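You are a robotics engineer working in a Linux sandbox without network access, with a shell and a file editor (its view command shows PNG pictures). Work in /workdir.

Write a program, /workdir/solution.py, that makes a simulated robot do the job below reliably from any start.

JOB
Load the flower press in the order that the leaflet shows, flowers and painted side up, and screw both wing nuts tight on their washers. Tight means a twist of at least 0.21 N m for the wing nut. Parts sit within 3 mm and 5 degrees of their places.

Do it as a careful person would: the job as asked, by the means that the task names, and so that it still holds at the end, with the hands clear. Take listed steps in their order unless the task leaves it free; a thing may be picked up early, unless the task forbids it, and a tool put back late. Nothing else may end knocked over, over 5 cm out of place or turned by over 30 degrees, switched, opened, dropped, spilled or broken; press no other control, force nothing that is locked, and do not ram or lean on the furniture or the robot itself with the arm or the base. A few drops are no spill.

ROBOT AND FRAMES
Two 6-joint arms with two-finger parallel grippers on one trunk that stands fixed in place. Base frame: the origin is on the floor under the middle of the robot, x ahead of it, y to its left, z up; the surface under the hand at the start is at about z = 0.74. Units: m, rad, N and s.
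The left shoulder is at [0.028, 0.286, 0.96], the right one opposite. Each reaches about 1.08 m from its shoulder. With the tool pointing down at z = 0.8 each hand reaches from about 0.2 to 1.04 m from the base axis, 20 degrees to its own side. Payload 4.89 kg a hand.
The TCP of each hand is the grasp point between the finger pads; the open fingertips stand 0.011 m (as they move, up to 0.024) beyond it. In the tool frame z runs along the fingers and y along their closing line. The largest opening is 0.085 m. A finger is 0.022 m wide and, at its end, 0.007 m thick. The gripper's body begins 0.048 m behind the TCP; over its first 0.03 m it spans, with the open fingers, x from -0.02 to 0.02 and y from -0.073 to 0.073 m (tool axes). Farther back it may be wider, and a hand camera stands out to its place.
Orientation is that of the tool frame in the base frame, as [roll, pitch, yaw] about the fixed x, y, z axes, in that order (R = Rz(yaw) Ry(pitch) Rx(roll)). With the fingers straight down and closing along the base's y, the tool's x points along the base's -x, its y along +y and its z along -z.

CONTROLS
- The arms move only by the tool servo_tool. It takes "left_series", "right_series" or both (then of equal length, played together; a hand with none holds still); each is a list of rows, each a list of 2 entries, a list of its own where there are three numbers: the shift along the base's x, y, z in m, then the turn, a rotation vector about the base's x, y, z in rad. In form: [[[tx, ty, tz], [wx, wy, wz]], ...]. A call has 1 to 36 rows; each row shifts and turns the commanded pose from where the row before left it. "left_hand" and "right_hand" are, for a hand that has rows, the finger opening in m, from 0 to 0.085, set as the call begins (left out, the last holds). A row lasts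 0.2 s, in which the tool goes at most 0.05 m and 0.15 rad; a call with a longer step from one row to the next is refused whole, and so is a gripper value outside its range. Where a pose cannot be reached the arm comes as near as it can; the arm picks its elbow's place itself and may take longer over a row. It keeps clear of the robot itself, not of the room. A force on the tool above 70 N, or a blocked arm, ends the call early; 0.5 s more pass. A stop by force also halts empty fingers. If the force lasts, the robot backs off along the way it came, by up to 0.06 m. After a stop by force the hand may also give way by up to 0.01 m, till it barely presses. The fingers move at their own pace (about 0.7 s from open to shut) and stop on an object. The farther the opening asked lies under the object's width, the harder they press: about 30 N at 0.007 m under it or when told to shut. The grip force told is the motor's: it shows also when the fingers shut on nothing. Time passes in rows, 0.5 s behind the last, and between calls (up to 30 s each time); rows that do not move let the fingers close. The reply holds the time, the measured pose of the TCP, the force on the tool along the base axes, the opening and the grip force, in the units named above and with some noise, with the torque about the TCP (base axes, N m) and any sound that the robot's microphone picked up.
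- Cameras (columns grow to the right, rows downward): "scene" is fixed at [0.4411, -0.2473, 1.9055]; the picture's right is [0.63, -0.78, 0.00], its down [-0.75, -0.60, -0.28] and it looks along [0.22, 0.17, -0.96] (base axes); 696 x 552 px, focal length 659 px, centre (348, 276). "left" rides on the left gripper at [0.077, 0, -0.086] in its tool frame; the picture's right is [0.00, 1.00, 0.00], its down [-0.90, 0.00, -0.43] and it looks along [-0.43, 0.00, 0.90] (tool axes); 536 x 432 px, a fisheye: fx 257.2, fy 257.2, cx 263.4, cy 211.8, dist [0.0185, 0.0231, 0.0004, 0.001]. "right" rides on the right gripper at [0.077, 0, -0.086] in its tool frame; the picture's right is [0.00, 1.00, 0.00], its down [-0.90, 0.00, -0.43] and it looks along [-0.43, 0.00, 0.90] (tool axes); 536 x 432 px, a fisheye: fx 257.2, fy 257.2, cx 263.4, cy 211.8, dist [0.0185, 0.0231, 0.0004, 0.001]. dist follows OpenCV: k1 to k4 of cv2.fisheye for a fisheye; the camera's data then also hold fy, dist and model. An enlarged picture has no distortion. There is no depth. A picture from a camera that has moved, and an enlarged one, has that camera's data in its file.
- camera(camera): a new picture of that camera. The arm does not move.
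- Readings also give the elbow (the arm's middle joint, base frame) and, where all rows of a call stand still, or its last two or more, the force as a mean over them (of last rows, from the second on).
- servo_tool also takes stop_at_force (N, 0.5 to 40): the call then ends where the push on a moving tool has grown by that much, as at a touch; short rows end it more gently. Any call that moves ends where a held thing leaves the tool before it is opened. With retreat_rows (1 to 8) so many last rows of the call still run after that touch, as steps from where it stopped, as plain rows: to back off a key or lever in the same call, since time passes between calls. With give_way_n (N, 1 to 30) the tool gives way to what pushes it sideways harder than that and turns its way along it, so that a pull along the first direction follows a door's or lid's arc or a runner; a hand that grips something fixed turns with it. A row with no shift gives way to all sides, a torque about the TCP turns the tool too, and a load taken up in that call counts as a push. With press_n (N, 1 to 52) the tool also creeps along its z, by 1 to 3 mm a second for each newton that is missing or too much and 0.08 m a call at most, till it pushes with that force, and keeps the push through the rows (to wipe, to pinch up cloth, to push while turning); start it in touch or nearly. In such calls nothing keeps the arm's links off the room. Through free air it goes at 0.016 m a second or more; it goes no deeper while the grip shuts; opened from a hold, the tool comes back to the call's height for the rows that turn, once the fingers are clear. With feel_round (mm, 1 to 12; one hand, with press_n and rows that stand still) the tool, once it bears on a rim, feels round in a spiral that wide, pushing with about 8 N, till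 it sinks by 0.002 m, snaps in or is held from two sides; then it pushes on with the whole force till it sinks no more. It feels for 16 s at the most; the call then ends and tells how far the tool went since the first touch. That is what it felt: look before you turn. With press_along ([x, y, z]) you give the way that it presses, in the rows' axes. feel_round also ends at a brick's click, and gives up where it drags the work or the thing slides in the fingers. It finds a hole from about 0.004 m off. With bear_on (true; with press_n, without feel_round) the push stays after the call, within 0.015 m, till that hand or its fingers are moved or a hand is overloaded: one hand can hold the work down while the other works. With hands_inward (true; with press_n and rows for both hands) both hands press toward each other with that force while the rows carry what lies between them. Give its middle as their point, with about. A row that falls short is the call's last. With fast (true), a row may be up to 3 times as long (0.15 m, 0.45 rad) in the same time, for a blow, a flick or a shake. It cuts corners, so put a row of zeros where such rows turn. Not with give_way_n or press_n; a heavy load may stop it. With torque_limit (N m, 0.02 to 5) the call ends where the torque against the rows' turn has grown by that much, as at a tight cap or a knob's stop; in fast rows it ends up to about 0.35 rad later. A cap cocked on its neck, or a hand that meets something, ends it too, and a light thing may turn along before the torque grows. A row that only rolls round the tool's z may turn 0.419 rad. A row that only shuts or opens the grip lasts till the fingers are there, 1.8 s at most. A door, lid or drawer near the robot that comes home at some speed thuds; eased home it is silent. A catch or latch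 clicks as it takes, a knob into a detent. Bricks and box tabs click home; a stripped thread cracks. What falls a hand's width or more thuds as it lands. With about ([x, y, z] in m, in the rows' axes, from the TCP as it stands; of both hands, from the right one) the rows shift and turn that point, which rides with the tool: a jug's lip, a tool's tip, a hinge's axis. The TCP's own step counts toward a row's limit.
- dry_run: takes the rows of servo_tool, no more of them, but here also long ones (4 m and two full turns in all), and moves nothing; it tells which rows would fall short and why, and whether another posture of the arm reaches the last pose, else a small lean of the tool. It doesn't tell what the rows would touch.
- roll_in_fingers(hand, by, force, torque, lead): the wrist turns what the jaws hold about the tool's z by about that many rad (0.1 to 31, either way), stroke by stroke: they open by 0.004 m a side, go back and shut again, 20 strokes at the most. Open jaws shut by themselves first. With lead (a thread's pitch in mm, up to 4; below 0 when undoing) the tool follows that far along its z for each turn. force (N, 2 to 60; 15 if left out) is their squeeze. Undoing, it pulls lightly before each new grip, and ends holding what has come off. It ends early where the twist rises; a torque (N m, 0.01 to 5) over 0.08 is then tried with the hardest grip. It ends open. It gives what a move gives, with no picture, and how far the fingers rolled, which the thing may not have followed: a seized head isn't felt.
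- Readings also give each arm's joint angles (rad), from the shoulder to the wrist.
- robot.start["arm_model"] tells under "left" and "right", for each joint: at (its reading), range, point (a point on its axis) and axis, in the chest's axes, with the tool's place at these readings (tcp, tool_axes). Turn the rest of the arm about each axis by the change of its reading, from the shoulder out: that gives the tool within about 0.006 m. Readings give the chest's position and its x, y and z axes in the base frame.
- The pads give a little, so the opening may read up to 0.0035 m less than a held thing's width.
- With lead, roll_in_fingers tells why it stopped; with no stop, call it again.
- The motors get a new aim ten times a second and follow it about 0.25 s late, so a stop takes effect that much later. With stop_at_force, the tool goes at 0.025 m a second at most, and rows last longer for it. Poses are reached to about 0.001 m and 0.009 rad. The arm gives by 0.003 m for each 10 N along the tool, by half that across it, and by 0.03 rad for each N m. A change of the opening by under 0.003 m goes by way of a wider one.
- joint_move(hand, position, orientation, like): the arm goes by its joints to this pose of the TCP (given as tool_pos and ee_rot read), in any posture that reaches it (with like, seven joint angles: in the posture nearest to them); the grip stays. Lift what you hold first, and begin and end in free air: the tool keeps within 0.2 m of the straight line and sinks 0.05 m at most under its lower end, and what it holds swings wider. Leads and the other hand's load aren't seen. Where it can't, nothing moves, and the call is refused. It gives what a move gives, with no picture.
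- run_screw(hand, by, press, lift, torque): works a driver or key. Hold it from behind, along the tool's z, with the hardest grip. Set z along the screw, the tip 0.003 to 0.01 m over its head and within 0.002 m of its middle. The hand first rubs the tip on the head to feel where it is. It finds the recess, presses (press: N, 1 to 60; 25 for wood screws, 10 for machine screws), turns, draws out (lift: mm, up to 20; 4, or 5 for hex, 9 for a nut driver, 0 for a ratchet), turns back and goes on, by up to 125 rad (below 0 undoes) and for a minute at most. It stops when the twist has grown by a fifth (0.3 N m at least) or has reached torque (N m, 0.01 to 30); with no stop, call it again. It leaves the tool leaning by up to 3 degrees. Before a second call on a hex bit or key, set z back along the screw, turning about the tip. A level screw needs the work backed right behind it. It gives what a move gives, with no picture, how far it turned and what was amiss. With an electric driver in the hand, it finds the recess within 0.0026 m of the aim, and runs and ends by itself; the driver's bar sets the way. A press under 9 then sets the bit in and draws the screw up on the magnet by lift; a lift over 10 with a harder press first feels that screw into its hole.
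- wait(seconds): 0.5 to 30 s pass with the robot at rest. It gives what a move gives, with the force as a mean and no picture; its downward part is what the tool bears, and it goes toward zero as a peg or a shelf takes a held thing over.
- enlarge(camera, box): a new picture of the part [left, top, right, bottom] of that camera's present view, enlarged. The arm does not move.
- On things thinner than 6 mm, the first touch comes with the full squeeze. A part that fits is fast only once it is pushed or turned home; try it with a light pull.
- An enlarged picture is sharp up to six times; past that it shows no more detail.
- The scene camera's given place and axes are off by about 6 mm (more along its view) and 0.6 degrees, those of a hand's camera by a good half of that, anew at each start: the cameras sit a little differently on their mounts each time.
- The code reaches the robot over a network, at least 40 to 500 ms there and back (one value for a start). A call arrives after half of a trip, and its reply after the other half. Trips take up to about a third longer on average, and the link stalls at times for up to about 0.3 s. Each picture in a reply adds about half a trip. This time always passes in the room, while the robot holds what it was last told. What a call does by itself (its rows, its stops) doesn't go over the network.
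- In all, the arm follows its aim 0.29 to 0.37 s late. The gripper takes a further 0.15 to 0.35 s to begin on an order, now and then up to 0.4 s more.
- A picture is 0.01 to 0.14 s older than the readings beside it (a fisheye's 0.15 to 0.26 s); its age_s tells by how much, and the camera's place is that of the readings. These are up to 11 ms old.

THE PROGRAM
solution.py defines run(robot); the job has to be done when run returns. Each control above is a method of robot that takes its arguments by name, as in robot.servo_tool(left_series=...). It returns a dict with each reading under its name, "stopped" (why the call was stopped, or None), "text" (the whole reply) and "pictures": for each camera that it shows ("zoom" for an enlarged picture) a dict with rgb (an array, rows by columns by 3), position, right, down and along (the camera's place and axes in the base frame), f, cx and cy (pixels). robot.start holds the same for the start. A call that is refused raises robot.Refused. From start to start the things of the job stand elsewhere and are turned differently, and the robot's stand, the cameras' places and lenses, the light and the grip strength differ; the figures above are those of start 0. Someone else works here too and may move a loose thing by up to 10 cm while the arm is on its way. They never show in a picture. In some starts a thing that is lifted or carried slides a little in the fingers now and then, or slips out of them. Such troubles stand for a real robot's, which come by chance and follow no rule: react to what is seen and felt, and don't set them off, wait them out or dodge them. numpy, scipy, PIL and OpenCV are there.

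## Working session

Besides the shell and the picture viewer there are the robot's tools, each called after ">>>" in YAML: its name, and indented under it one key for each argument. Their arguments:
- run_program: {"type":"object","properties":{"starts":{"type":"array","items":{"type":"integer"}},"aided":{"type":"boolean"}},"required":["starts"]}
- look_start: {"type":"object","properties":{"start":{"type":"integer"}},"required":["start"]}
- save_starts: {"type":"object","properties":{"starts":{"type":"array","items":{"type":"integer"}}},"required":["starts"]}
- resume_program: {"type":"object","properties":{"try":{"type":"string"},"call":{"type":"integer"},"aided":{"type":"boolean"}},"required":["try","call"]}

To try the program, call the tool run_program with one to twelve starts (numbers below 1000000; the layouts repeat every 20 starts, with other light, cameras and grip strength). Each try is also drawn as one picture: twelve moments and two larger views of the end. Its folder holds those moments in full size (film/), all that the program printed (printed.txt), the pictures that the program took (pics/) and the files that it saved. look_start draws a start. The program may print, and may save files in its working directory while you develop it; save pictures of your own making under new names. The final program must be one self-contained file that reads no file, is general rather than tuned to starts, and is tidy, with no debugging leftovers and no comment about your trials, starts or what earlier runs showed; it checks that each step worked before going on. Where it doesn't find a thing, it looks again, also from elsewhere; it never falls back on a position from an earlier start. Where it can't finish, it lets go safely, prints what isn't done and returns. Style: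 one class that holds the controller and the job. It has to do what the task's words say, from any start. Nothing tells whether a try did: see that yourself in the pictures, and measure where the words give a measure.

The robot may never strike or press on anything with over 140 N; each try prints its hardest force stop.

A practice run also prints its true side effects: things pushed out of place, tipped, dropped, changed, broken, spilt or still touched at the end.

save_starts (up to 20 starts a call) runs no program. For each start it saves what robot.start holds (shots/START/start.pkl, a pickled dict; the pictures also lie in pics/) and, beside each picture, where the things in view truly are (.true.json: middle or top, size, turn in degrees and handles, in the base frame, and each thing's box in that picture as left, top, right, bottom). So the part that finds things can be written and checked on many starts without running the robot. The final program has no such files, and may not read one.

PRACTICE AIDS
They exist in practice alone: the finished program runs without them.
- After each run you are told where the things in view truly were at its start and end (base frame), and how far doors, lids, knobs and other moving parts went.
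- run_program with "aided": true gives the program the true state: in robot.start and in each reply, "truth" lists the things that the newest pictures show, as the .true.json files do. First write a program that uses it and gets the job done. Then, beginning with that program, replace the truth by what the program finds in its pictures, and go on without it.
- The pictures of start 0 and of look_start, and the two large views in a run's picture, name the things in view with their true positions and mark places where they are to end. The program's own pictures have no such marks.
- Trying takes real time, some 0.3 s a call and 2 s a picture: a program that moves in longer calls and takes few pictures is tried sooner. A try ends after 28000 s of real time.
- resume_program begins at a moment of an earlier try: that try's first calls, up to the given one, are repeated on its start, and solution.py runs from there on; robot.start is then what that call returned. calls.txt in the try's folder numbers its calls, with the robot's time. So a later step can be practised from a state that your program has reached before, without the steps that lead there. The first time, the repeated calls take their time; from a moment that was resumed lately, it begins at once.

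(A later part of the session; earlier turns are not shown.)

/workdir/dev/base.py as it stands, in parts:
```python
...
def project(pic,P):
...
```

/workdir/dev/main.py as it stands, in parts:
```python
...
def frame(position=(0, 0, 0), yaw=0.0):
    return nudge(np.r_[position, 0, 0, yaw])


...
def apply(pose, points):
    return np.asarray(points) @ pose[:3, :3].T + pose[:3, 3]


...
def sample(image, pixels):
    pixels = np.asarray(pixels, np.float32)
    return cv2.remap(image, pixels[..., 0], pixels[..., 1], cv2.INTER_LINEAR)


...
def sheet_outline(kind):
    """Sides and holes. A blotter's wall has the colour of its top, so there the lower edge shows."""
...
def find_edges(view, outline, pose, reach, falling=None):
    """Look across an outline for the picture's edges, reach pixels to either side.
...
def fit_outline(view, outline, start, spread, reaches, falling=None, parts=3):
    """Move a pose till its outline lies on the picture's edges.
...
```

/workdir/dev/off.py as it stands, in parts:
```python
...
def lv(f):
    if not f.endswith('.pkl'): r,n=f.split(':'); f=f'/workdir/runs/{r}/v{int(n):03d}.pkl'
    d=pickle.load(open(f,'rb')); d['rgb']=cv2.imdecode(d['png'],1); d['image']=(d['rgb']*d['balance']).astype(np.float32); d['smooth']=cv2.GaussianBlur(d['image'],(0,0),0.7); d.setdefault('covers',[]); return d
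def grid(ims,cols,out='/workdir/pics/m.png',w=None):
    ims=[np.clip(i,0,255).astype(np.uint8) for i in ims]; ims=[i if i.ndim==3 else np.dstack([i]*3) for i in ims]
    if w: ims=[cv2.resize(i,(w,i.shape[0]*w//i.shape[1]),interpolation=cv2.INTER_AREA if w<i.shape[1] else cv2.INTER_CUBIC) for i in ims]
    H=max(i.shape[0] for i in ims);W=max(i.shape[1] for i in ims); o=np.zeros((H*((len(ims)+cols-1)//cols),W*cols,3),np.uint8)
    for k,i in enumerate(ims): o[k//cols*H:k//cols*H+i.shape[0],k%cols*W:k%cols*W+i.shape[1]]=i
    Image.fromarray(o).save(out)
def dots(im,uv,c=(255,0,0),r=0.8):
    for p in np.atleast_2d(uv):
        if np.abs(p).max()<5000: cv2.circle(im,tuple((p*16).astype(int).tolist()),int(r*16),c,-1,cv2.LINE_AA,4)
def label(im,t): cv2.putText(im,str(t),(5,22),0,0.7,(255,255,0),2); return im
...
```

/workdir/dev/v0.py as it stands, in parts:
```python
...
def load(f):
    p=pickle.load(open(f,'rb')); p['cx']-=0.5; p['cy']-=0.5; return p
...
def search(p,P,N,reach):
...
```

```bash
cd /workdir/runs; sed -n '148,175p' 010_start12/log.txt | cut -c1-160; echo; sed -n '150,180p;250,270p' 010_start8/log.txt | cut -c1-160
```

```text
[195 272s v63] bolt [0.805  0.0959 0.8005] [-0.1  -0.21 -0.  ] support 1.0
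[197 274s v64] washer [([0.675, 0.251], 0.0, 0.75), ([0.639, 0.26], 0.0, 0.32), ([0.641, 0.239], 0.0, 0.32)]
[198 274s v65] small washer [0.6747 0.2512 0.7625] 0.0 support 1.0
[199 278s v65] settled 0 [-0.3  0.3 -0.3 -3.6 -3.  -6.6]
[200 280s v65] take short -0.0009
[201 281s v65] grip 0.0177 26.1 [-1.2, 0.5, 0.0] [-0.13  0.   16.41]
[204 284s v67] held [-0.54  0.49 17.01] [ 21. -11.   7.] support 0.92
[204 284s v67] base [0.7494 0.0536 0.756 ] 0.6518 support 0.0 2
[204 284s v67] SETBACK the press base has moved
[207 289s v67] settled 1 [-0.5 -0.1  0.   0.   0.   0. ]
[208 291s v67] stopped: stopped in row 6 (left hand): the force on the tool changed by as much as was asked; the c [0.6747, 0.2502, 0.7791]
[212 297s v68] base [0.7493 0.0535 0.756 ] 0.651 support 1.0 3
[213 297s v69] small washer [0.8047 0.0965 0.7818] 0.651 support 0.3
[215 301s v70] washer [([0.674, 0.251], 0.0, 0.73), ([0.458, 0.238], 0.0, 0.54), ([0.559, 0.636], 0.0, 0.49)]
[217 304s v71] washer [([0.675, 0.25], 0.0, 0.75), ([0.638, 0.266], 0.0, 0.32), ([0.643, 0.226], 0.0, 0.32)]
[218 304s v72] small washer [0.6746 0.2504 0.7627] -0.0 support 1.0
[220 307s v73] base [0.7493 0.0536 0.756 ] 0.6519 support 1.0 3
[221 307s v74] bolt [0.8048 0.0959 0.8005] [-0.15 -0.12 -0.  ] support 1.0
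[223 310s v75] washer [([0.675, 0.251], 0.0, 0.75), ([0.64, 0.25], 0.0, 0.32), ([0.643, 0.23], 0.0, 0.32)]
[224 310s v76] small washer [0.6748 0.2505 0.7628] -0.0 support 1.0
[226 314s v76] settled 1 [-0.6  0.3  0.3  1.6  4.   1.6]
[227 316s v76] take short 0.0001
[228 317s v76] grip 0.0176 25.2 [0.4, 0.6, 0.5] [ 1.23  0.   17.4 ]
[231 320s v78] held [ 0.86  0.47 18.1 ] [-8. -2. -2.] support 0.91
[231 320s v78] base [0.7501 0.0526 0.756 ] 0.6519 support 0.5 2
[231 320s v78] SETBACK the press base has moved
[234 325s v78] settled 1 [ 0.   0.9 -0.1  0.   5.  -0. ]
[235 327s v78] stopped: stopped in row 6 (left hand): the force on the tool changed by as much as was asked; the c [0.6758, 0.2507, 0.7803]

[195 300s v61] base [0.7636 0.0281 0.756 ] -1.2483 support 1.0 3
[196 300s v62] bolt [ 0.7858 -0.0381  0.8005] [ 0.01  0.25 -0.  ] support 1.0
[198 304s v63] washer [([0.591, -0.159], 0.0, 0.76), ([0.557, -0.18], 0.0, 0.41), ([0.557, -0.157], 0.0, 0.33)]
[199 304s v64] small washer [ 0.5911 -0.1591  0.7623] 0.0 support 0.99
[202 308s v64] settled 2 [ 0.2 -0.9  0.1  0.6 -0.   0.4]
[203 310s v64] take short -0.0004
[204 311s v64] grip 0.0179 21.7 [0.0, -0.8, 0.6] [ 0.49  0.   16.92]
[207 314s v66] held [ 0.69 -0.16 17.28] [-5. -8. -0.] support 0.91
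[207 314s v66] base [0.7638 0.0275 0.756 ] -1.2688 support 0.5 2
[207 314s v66] SETBACK the press base has moved
[210 320s v66] settled 1 [-0.1 -0.1  0.1 -0.   0.   1.2]
[211 322s v66] stopped: stopped in row 6 (right hand): the force on the tool changed by as much as was asked; the  [0.5917, -0.1572, 0.7821]
[215 328s v67] base [0.7638 0.028  0.756 ] -1.2482 support 1.0 3
[216 328s v68] small washer [ 0.785  -0.039   0.7972] -1.248 support 0.34
[218 332s v69] washer [([0.592, -0.157], 0.0, 0.65), ([0.758, -0.092], 0.0, 0.57), ([0.777, -0.089], 0.0, 0.52)]
[220 335s v70] washer [([0.591, -0.157], 0.0, 0.74), ([0.558, -0.177], 0.0, 0.36), ([0.557, -0.149], 0.0, 0.33)]
[221 335s v71] small washer [ 0.5907 -0.1567  0.7574] -0.0 support 0.61
[223 339s v72] base [0.7637 0.0282 0.756 ] -1.2485 support 1.0 3
[224 339s v73] bolt [ 0.7859 -0.0382  0.8005] [ 0.04  0.02 -0.  ] support 1.0
[226 343s v74] washer [([0.591, -0.158], 0.0, 0.73), ([0.557, -0.178], 0.0, 0.36), ([0.556, -0.148], 0.0, 0.33)]
[227 343s v75] small washer [ 0.5907 -0.1571  0.7616] -0.0 support 0.65
[229 347s v75] settled 1 [ 0.3 -0.2 -0.5  0.4 -5.  -1.6]
[230 349s v75] take short -0.0002
[231 350s v75] grip 0.0124 5.8 [1.3, -1.3, -0.8] [-1.07  0.   17.06]
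[231 350s v75] SETBACK the part has slipped out of the fingers
[235 356s v76] base [0.7637 0.0281 0.756 ] -1.2477 support 1.0 3
[236 356s v77] small washer [ 0.7848 -0.0388  0.7997] -1.248 support 0.34
[238 360s v78] washer [([0.557, -0.214], 0.0, 0.49), ([0.738, -0.088], 0.0, 0.45), ([0.557, -0.18], 0.0, 0.4)]
[240 363s v79] washer [([0.775, -0.088], 0.0, 0.58), ([0.758, -0.091], 0.0, 0.55), ([0.458, -0.234], 0.0, 0.48)]
[242 366s v80] washer [([0.765, -0.086], 0.0, 0.43), ([0.748, -0.086], 0.0, 0.4), ([0.781, -0.086], 0.0, 0.34)]
[244 368s v81] washer [([0.764, -0.086], 0.0, 0.43), ([0.748, -0.086], 0.0, 0.4), ([0.719, -0.088], 0.0, 0.33)]
[369 573s v131] held [-0.13 -0.62 18.26] [ 2. -7. -2.] support 0.93
[369 573s v131] base [0.764  0.0272 0.756 ] -1.2584 support 0.83 2
[369 573s v131] tip moved [-0.77 -0.72  0.  ]
[370 575s v131] settled 1 [-0.3  0.2 -0.1  0.8  0.5 -1.6]
[371 577s v131] in: short 0.0006
[376 584s v132] base [0.7631 0.0273 0.756 ] -1.252 support 1.0 3
[377 584s v133] small washer [ 0.7846 -0.0394  0.7869] -1.252 support 0.94
[377 584s v133] STEP washer 2
[379 588s v134] washer [([0.513, 0.637], 0.0, 0.51), ([0.455, 0.24], 0.0, 0.44), ([0.756, 0.074], 0.0, 0.39)]
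[382 593s v135] washer [([0.774, -0.089], 0.0, 0.61), ([0.757, -0.091], 0.0, 0.56), ([0.459, -0.235], 0.0, 0.51)]
[384 597s v136] washer [([0.764, -0.086], 0.0, 0.44), ([0.748, -0.087], 0.0, 0.4), ([0.78, -0.086], 0.0, 0.33)]
[386 599s v137] washer [([0.763, -0.086], 0.0, 0.43), ([0.746, -0.086], 0.0, 0.4), ([0.718, -0.088], 0.0, 0.33)]
[389 606s v138] washer [([0.791, -0.062], 0.0, 0.75), ([0.737, -0.065], 0.0, 0.51), ([0.813, -0.08], 0.0, 0.4)]
[392 613s v139] washer [([0.794, -0.022], 0.0, 0.77), ([0.762, -0.09], 0.0, 0.58), ([0.562, -0.339], 0.0, 0.54)]
[394 617s v140] washer [([0.763, -0.086], 0.0, 0.43), ([0.747, -0.087], 0.0, 0.4), ([0.723, -0.088], 0.0, 0.34)]
[397 623s v141] washer [([0.429, 0.326], 0.0, 0.52), ([0.324, 0.228], 0.0, 0.36), ([0.304, 0.105], 0.0, 0.36)]
[400 628s v142] washer [([0.662, -0.093], 0.0, 0.53), ([0.43, -0.125], 0.0, 0.53), ([0.429, -0.105], 0.0, 0.52)]
[400 628s v142] SETBACK no washer is in sight
[404 634s v143] base [0.7625 0.0279 0.756 ] -1.2552 support 0.97 3
[405 634s v144] small washer [0.7416 0.0941 0.7577] -1.255 support 0.38
[408 641s v145] washer [([0.513, 0.636], 0.0, 0.51), ([0.756, 0.073], 0.0, 0.41), ([0.804, 0.457], 0.0, 0.41)]
```

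```bash
cd /workdir/dev && cat > t11.py <<'EOF'
from off import *
def crop(v,im,pose,z=2):
    px=project(v,apply(pose,[(x,y,0) for x in(-.1,.1) for y in (-.045,.045)])); a=np.maximum(px.min(0).astype(int),0); b=px.max(0).astype(int)
    return a,b
def big(v,outline,pose,k=3):
    im=cv2.resize(np.clip(v['image'],0,255).astype(np.uint8),None,fx=k,fy=k,interpolation=cv2.INTER_CUBIC)
    e=find_edges(v,outline,pose,2)
    px=project(v,apply(pose,e.points)); ok=e.found&(np.abs(np.sum((px-e.pixels)*e.across,1))<0.7)
    dots(im,(px[ok]+.5)*k-.5,(0,255,0),1.2); dots(im,(px[~ok]+.5)*k-.5,(255,0,0),1.2)
    a,b=crop(v,im,pose); return im[a[1]*k:b[1]*k,a[0]*k:b[0]*k]
if __name__=='__main__':
  ims=[]
  v=lv('010_start0:92'); ims.append(big(v,sheet_outline('top board'),frame((0.7128,-0.3717,0.771),-0.034)))
  v=lv('010_start13:32'); ims.append(big(v,sheet_outline('spacer'),v['base']@frame((0,0,0.004))))
  v=lv('010_start4:75'); p,s=fit_outline(v,sheet_outline('top board'),v['tool']@v['held'],[0.003, 0.0005, 0.003, 0.03, 0.05, 0.005], (5, 3, 2)); ims.append(big(v,sheet_outline('top board'),p,2))
  v=lv('010_start13:30'); p,s=fit_outline(v,sheet_outline('spacer'),v['tool']@v['held'],[0.003, 0.0005, 0.003, 0.03, 0.05, 0.005], (5, 3, 2)); ims.append(big(v,sheet_outline('spacer'),p,2))
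  grid(ims,4)
EOF
python3 t11.py; sed -n '100,126p' ../runs/010_start11/log.txt | cut -c1-150
```

```text
[133 201s v44] settled 1 [ 0.2  0.2 -0.6  3.5  0.8 -1.8]
[134 203s v44] take short -0.0007
[135 205s v44] grip 0.0539 33.1 [0.8, -0.4, 0.3] [-0.89  0.   12.35]
[137 209s v45] held [-1.37 -0.82 12.43] [-193.  -19.    1.] support 0.73
[137 209s v45] base [ 0.4298 -0.1174  0.756 ] -1.3735 support 1.0 2
[138 211s v45] settled 1 [-0.  -0.5 -0.6  2.  -0.2 -0.6]
[139 212s v45] stopped: stopped in row 5 (right hand): the force on the tool changed by as much as was asked; the  [0.433, -0.1153, 0.8142]
[140 212s v46] held [-1.81  0.14 13.04] [-32.   0.  -3.] support 0.76
[140 212s v46] in: short 0.0076 slide 0.0125
[142 216s v47] held [-1.46  0.98 12.49] [201. -22.  -8.] support 0.73
[142 216s v47] base [ 0.43   -0.1174  0.756 ] -1.3698 support 1.0 2
[143 218s v47] settled 1 [-0.7 -0.1  0.3 -0.5  1.6  2. ]
[145 219s v48] held [-1.22  0.13 12.21] [54.  1. -4.] support 0.73
[145 219s v48] in: short 0.0005 slide 0.0114
[147 222s v49] held [-1.19  0.26 12.47] [59. -7. -1.] support 0.77
[147 222s v49] base [ 0.4299 -0.1172  0.756 ] -1.3703 support 1.0 2
[148 224s v49] settled 1 [ 0.5  0.1  0.2 -0.9  5.4 -4.1]
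[150 226s v50] held [-1.39 -0.07 12.45] [  9. -10.  -3.] support 0.73
[150 226s v50] in: short -0.0002 slide 0.0039
[152 229s v51] held [-1.  -1.  12.6] [-204.  -20.    2.] support 0.71
[152 229s v51] base [ 0.43   -0.1173  0.756 ] -1.3681 support 1.0 2
[154 232s v51] settled 2 [ 0.1 -0.5 -0.1  6.  -0.2  3.6]
[156 234s v52] held [-1.22 -0.31 12.82] [-36.  -0.  -1.] support 0.72
[156 234s v52] in: short -0.0008 slide 0.0126
[156 234s v52] SETBACK the pink blotter does not go onto the bolts
[159 241s v52] settled 1 [-0.4 -0.4  0.7  2.6 -2.5 -1. ]
[164 249s v53] base [ 0.431  -0.1173  0.756 ] -1.3699 support 0.85 3
```

View /workdir/pics/m.png

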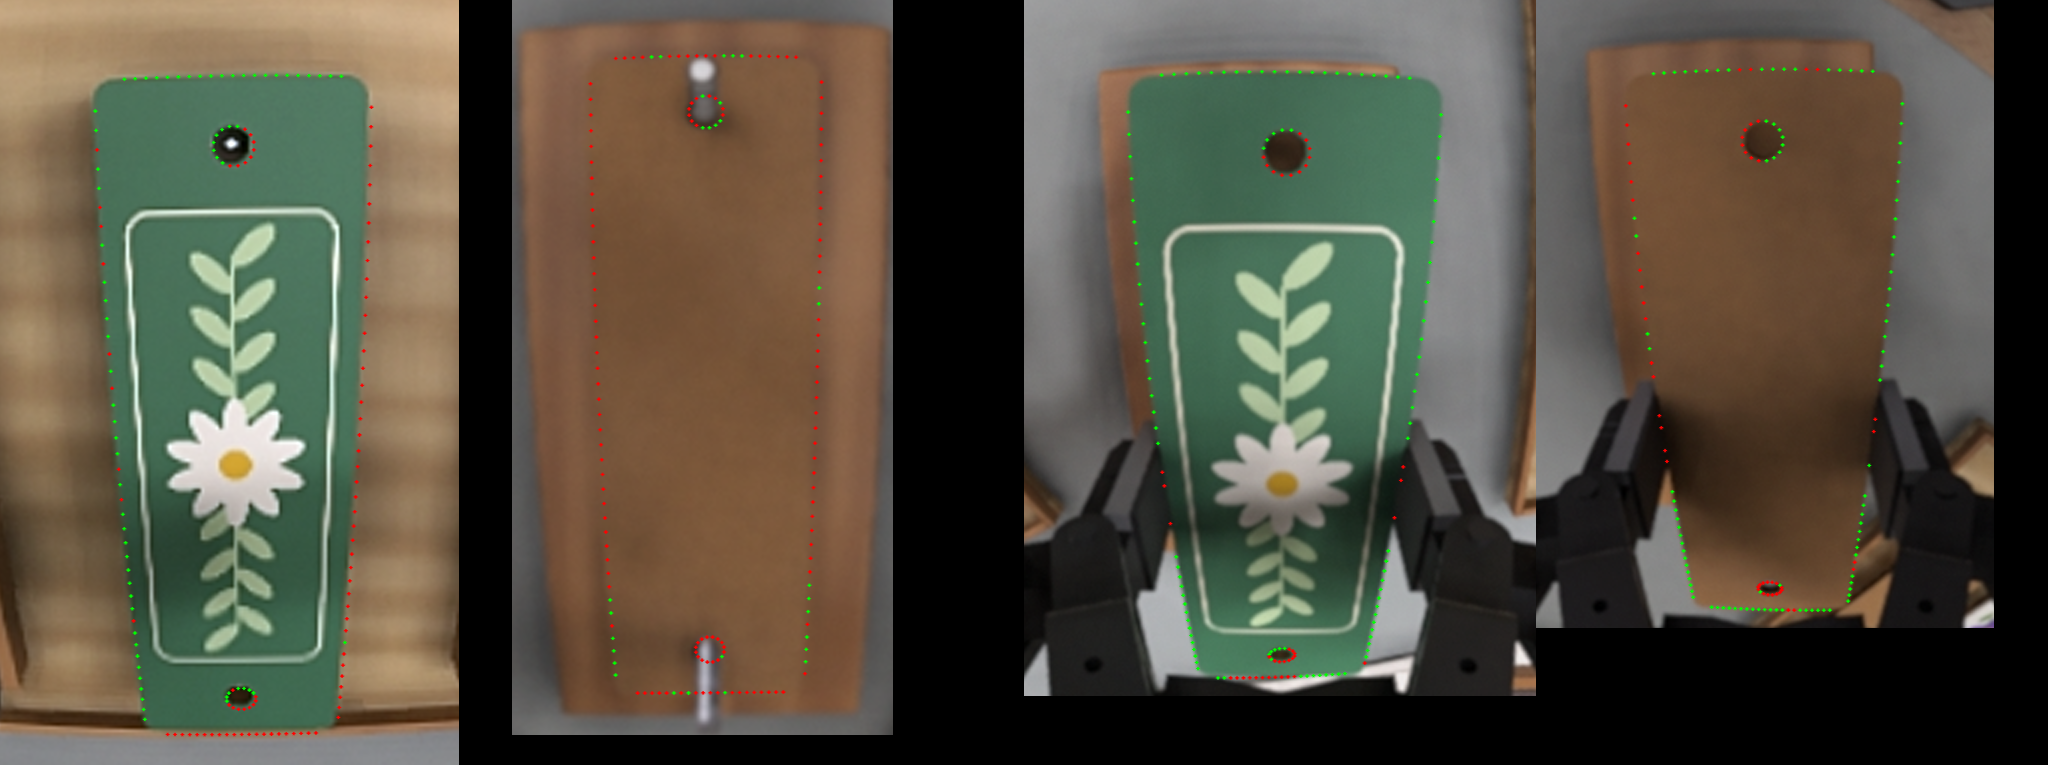

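```bash
cd /workdir/dev && sed -n '262,290p' ../runs/010_start11/log.txt | cut -c1-150; cat > t12.py <<'EOF'
from off import *
import main,re
# hole radius and sheet size per kind from close views
for st in (0,4,6,8,12):
    L=open(f'/workdir/runs/010_start{st}/log.txt').read().split('\n'); kind=None; out={}
    for l in L:
        m=re.search(r'STEP layer \d \((.*)\)',l)
        if m: kind=m[1]
        m=re.search(r'v(\d+)\] held',l)
        if 'STEP washer' in l: break
        if m and kind:
            v=lv(f'010_start{st}:{m[1]}'); o=sheet_outline(kind)
            p,s=fit_outline(v,o,v['tool']@v['held'],[0.003, 0.0005, 0.003, 0.005, 0.05, 0.005], (5, 3, 2))
            e=find_edges(v,o,p,3)
            if e is None or s<0.6: continue
            mis=np.sum((project(v,apply(p,e.points))-e.pixels)*e.across,1)
            out.setdefault(kind,[]).append([np.median(mis[(e.part==k)&e.found]) if ((e.part==k)&e.found).sum()>3 else np.nan for k in range(6)])
    for k in out: print(st,k,np.nanmean(out[k],0).round(2))
EOF
python3 t12.py 2>/dev/null
```

```text
[354 521s v122] base [ 0.431  -0.1172  0.756 ] -1.3691 support 1.0 3
[354 521s v122] wing nut []
[356 524s v123] wing nut [([0.657, -0.167], 0.79, 0.34), ([0.59, 0.057], 0.26, 0.21), ([0.552, 0.05], 0.26, 0.19)]
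[358 528s v124] wing nut [([0.658, -0.168], 0.63, 0.3), ([0.657, -0.154], -1.05, 0.1)]
[359 528s v125] small wing nut [ 0.6584 -0.1655  0.7485] 0.67 support 0.92
[361 531s v126] base [ 0.4312 -0.1172  0.756 ] -1.3695 support 1.0 3
[362 531s v127] bolt [ 0.4173 -0.0488  0.8005] [ 0.05 -0.24 -0.  ] support 1.0
[364 534s v128] wing nut [([0.659, -0.168], 0.63, 0.33), ([0.658, -0.154], -1.15, 0.09)]
[365 534s v129] small wing nut [ 0.6583 -0.1654  0.7484] 0.671 support 0.92
[367 540s v129] settled 1 [-0.7 -0.2 -0.3 -0.5 -0.4 -0.1]
[368 541s v129] take short -0.0005
[369 543s v129] grip 0.0029 32.4 [-0.3, -0.2, -0.2] [ 0.57  0.   25.29]
[370 545s v129] stopped: stopped in row 11 (right hand): the held thing left the tool; the commanded pose is now th [0.5482, -0.112, 0.8412]
[370 545s v129] SETBACK the part has slipped out of the fingers
[374 552s v130] base [ 0.4309 -0.1172  0.756 ] -1.3687 support 1.0 3
[374 552s v130] wing nut []
[376 555s v131] wing nut [([0.657, -0.165], 0.52, 0.57), ([0.647, -0.157], -0.79, 0.21)]
[378 559s v132] wing nut [([0.657, -0.17], 0.73, 0.31), ([0.652, -0.158], -0.94, 0.1)]
[379 559s v133] small wing nut [ 0.6576 -0.167   0.7483] 0.672 support 0.92
[381 562s v134] base [ 0.4311 -0.117   0.756 ] -1.3688 support 1.0 3
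[382 562s v135] bolt [ 0.4171 -0.0485  0.8005] [ 0.08 -0.16 -0.  ] support 1.0
[384 564s v136] wing nut [([0.659, -0.168], 0.63, 0.32), ([0.657, -0.155], -1.05, 0.09)]
[385 564s v137] small wing nut [ 0.6578 -0.1671  0.7483] 0.671 support 0.92
[386 569s v137] settled 0 [-0.4  0.1 -0.1  2.5 -0.6  6.5]
[387 571s v137] take short 0.0001
[388 572s v137] grip 0.0026 32.6 [-0.9, -0.6, 0.4] [-0.22  0.   25.91]
[391 576s v139] held [-1.44  0.01 24.57] [-1. 10. -7.] support 0.67
[391 576s v139] base [ 0.4309 -0.1167  0.756 ] -1.3623 support 0.25 2
[391 576s v139] SETBACK the press base has moved
0 spacer [ 0.03 -0.03  0.03 -0.05 -0.61 -0.47]
0 flower blotter [-0.01 -0.01 -0.01 -0.03 -0.54 -0.26]
0 pink blotter [ 0.   -0.03 -0.   -0.06 -0.32 -0.23]
0 top board [-0.    0.   -0.02  0.05 -0.79 -0.41]
4 spacer [ 0.03 -0.05  0.02 -0.06 -0.53 -0.64]
4 flower blotter [-0.   -0.02  0.01  0.1  -0.71 -0.09]
4 pink blotter [-0.   -0.05  0.01  0.03 -0.6  -0.2 ]
4 top board [ 0.08 -0.04  0.01 -0.86 -0.97 -0.91]
6 spacer [ 0.01 -0.02  0.02  0.03 -0.59 -0.79]
6 flower blotter [-0.   -0.02  0.    0.09 -0.65  0.08]
6 pink blotter [ 0.02 -0.06  0.02 -0.01 -0.43 -0.09]
6 top board [ 0.12 -0.01  0.04 -0.71 -0.99 -0.63]
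8 spacer [ 0.01 -0.01 -0.   -0.02 -0.41 -0.47]
8 flower blotter [-0.01 -0.01 -0.01  0.08 -0.77 -0.1 ]
8 pink blotter [-0.02 -0.04  0.    0.03 -0.48 -0.19]
8 top board [ 0.   -0.02  0.03 -0.04 -0.77 -0.69]
12 spacer [ 0.03 -0.06  0.04 -0.06 -0.48 -0.46]
12 flower blotter [-0.01 -0.03  0.    0.03 -0.47 -0.05]
12 pink blotter [ 0.01 -0.06  0.01  0.02 -0.52 -0.4 ]
12 top board [ 0.02 -0.04  0.03 -0.23 -0.58 -0.4 ]
```

```bash
cd /workdir/dev && python3 - <<'EOF'
from off import *
for n in (128,130,131,132,133,134,135):
    v=lv(f'010_start11:{n}'); print(n,v['by'][-3:],[(t['centre'],t['yaw'],t['tilt']) for t in v['truth'] if 'nut' in t['name']])
grid([label(lv(f'010_start{a}')['rgb'].copy(),a) for a in ('11:132','11:133','11:134','8:70','8:71','8:78','11:120','12:66','6:89')],3,w=440)
EOF
```

```text
128 ['measure_small', 'look_from', 'look'] [([0.658, -0.165, 0.749], 38.0, 0), ([0.445, -0.185, 0.802], -63.0, 0)]
130 ['look_at_bolt', 'look_from', 'look'] [([0.657, -0.166, 0.749], 38.0, 0), ([0.445, -0.185, 0.802], -63.0, 0)]
131 ['find', 'look_from', 'look'] [([0.657, -0.166, 0.749], 38.0, 0), ([0.445, -0.185, 0.802], -63.0, 0)]
132 ['measure_small', 'look_from', 'look'] [([0.657, -0.166, 0.749], 38.0, 0), ([0.445, -0.185, 0.802], -63.0, 0)]
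133 ['measure_small', 'fit_small', 'look_closely'] [([0.657, -0.166, 0.749], 38.0, 0), ([0.445, -0.185, 0.802], -63.0, 0)]
134 ['look_at_bolt', 'look_from', 'look'] [([0.657, -0.166, 0.749], 38.0, 0), ([0.445, -0.185, 0.802], -63.0, 0)]
135 ['fetch_small', 'measure_bolt', 'look_closely'] [([0.657, -0.166, 0.749], 38.0, 0), ([0.445, -0.185, 0.802], -63.0, 0)]
```

View /workdir/pics/m.png

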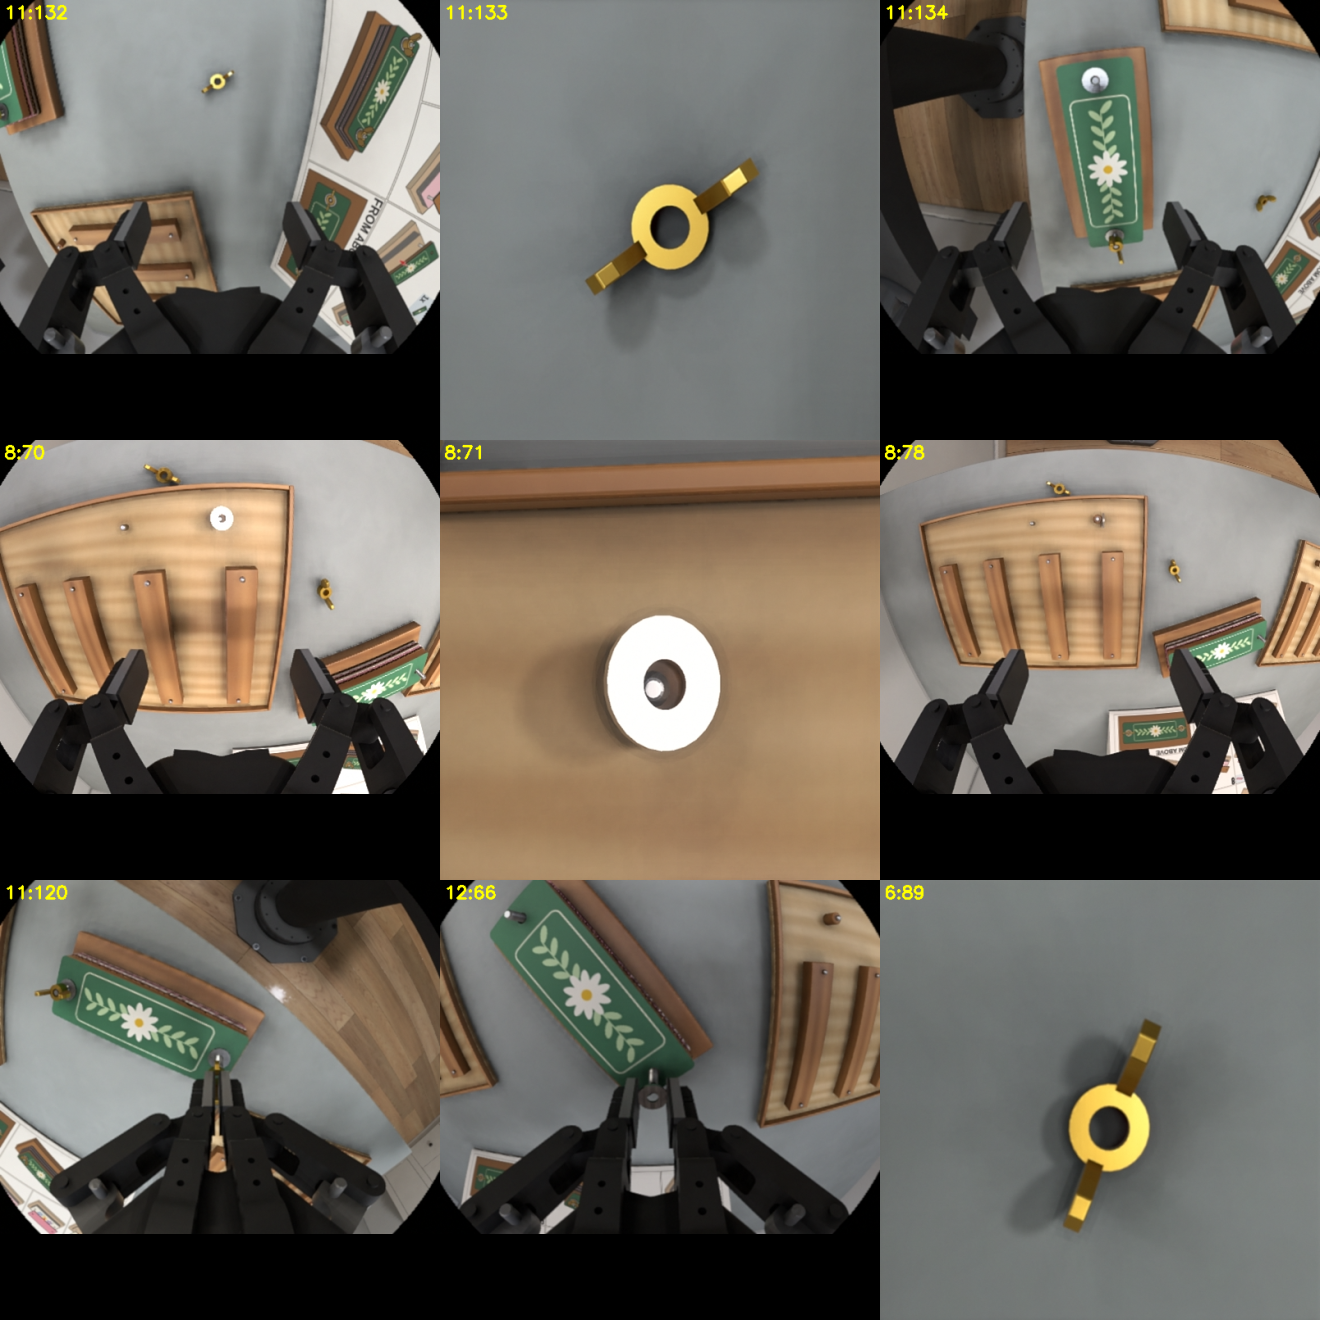

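```bash
cd /workdir/dev
python3 - <<'EOF'
from off import *
for i in (0,5,11):
    t=json.load(open(glob.glob(f'/workdir/shots/{i}/pics/*scene*.true.json')[0])); t=t if isinstance(t,list) else t.get('things',t)
    for x in t:
        if 'tray' in x['name'] or 'leaf' in x['name']: print(i,x)
v=lv('010_start8:78')
t=[x for x in v['truth'] if x['name']=='spacer tray'][0]
P=frame(np.r_[t['centre'][:2],0.7555],np.radians(t['yaw']))
g=np.stack(np.broadcast_arrays(np.arange(-.18,.18,.0003)[None,:],np.arange(-.13,.13,.0003)[:,None],0.),-1)
im=sample(v['image'],project(v,apply(P,g))).clip(0,255).astype(np.uint8)
for x in (-.144,.144,-.155,.155): cv2.line(im,(int((x+.18)/.0003),300),(int((x+.18)/.0003),600),(0,0,255),1)
grid([im],1,w=900)
EOF
```

```text
0 {'name': 'blotter tray', 'centre': [0.711, 0.222, 0.753], 'size': [0.32, 0.25, 0.026], 'yaw': -93.0, 'tilt': 0, 'foot_top_z': [0.74, 0.766], 'box': [137, 108, 349, 297]}
0 {'name': 'spacer tray', 'centre': [0.692, -0.333, 0.753], 'size': [0.32, 0.25, 0.026], 'yaw': -92.0, 'tilt': 0, 'foot_top_z': [0.74, 0.766], 'box': [360, 275, 593, 505]}
0 {'name': 'flower press leaflet', 'centre': [1.0, -0.016, 0.873], 'size': [0.42, 0.193, 0.265], 'yaw': -88.0, 'tilt': 0, 'foot_top_z': [0.74, 1.005], 'box': [318, 0, 588, 257]}
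5 {'name': 'spacer tray', 'centre': [0.613, -0.356, 0.753], 'size': [0.32, 0.25, 0.026], 'yaw': -100.0, 'tilt': 0, 'foot_top_z': [0.74, 0.766], 'box': [374, 203, 608, 301]}
5 {'name': 'blotter tray', 'centre': [0.612, 0.285, 0.753], 'size': [0.32, 0.25, 0.026], 'yaw': -93.0, 'tilt': 0, 'foot_top_z': [0.74, 0.766], 'box': [18, 324, 386, 552]}
5 {'name': 'flower press leaflet', 'centre': [0.909, 0.028, 0.873], 'size': [0.42, 0.193, 0.265], 'yaw': -95.0, 'tilt': 0, 'foot_top_z': [0.74, 1.005], 'box': [35, 86, 342, 345]}
11 {'name': 'blotter tray', 'centre': [0.569, 0.182, 0.753], 'size': [0.32, 0.25, 0.026], 'yaw': -80.0, 'tilt': 0, 'foot_top_z': [0.74, 0.766], 'box': [0, 353, 342, 512]}
11 {'name': 'spacer tray', 'centre': [0.554, -0.464, 0.753], 'size': [0.32, 0.25, 0.026], 'yaw': -77.0, 'tilt': 0, 'foot_top_z': [0.74, 0.766], 'box': [290, 247, 446, 298]}
11 {'name': 'flower press leaflet', 'centre': [0.847, -0.191, 0.873], 'size': [0.42, 0.193, 0.265], 'yaw': -90.0, 'tilt': 0, 'foot_top_z': [0.74, 1.005], 'box': [1, 128, 253, 356]}
```

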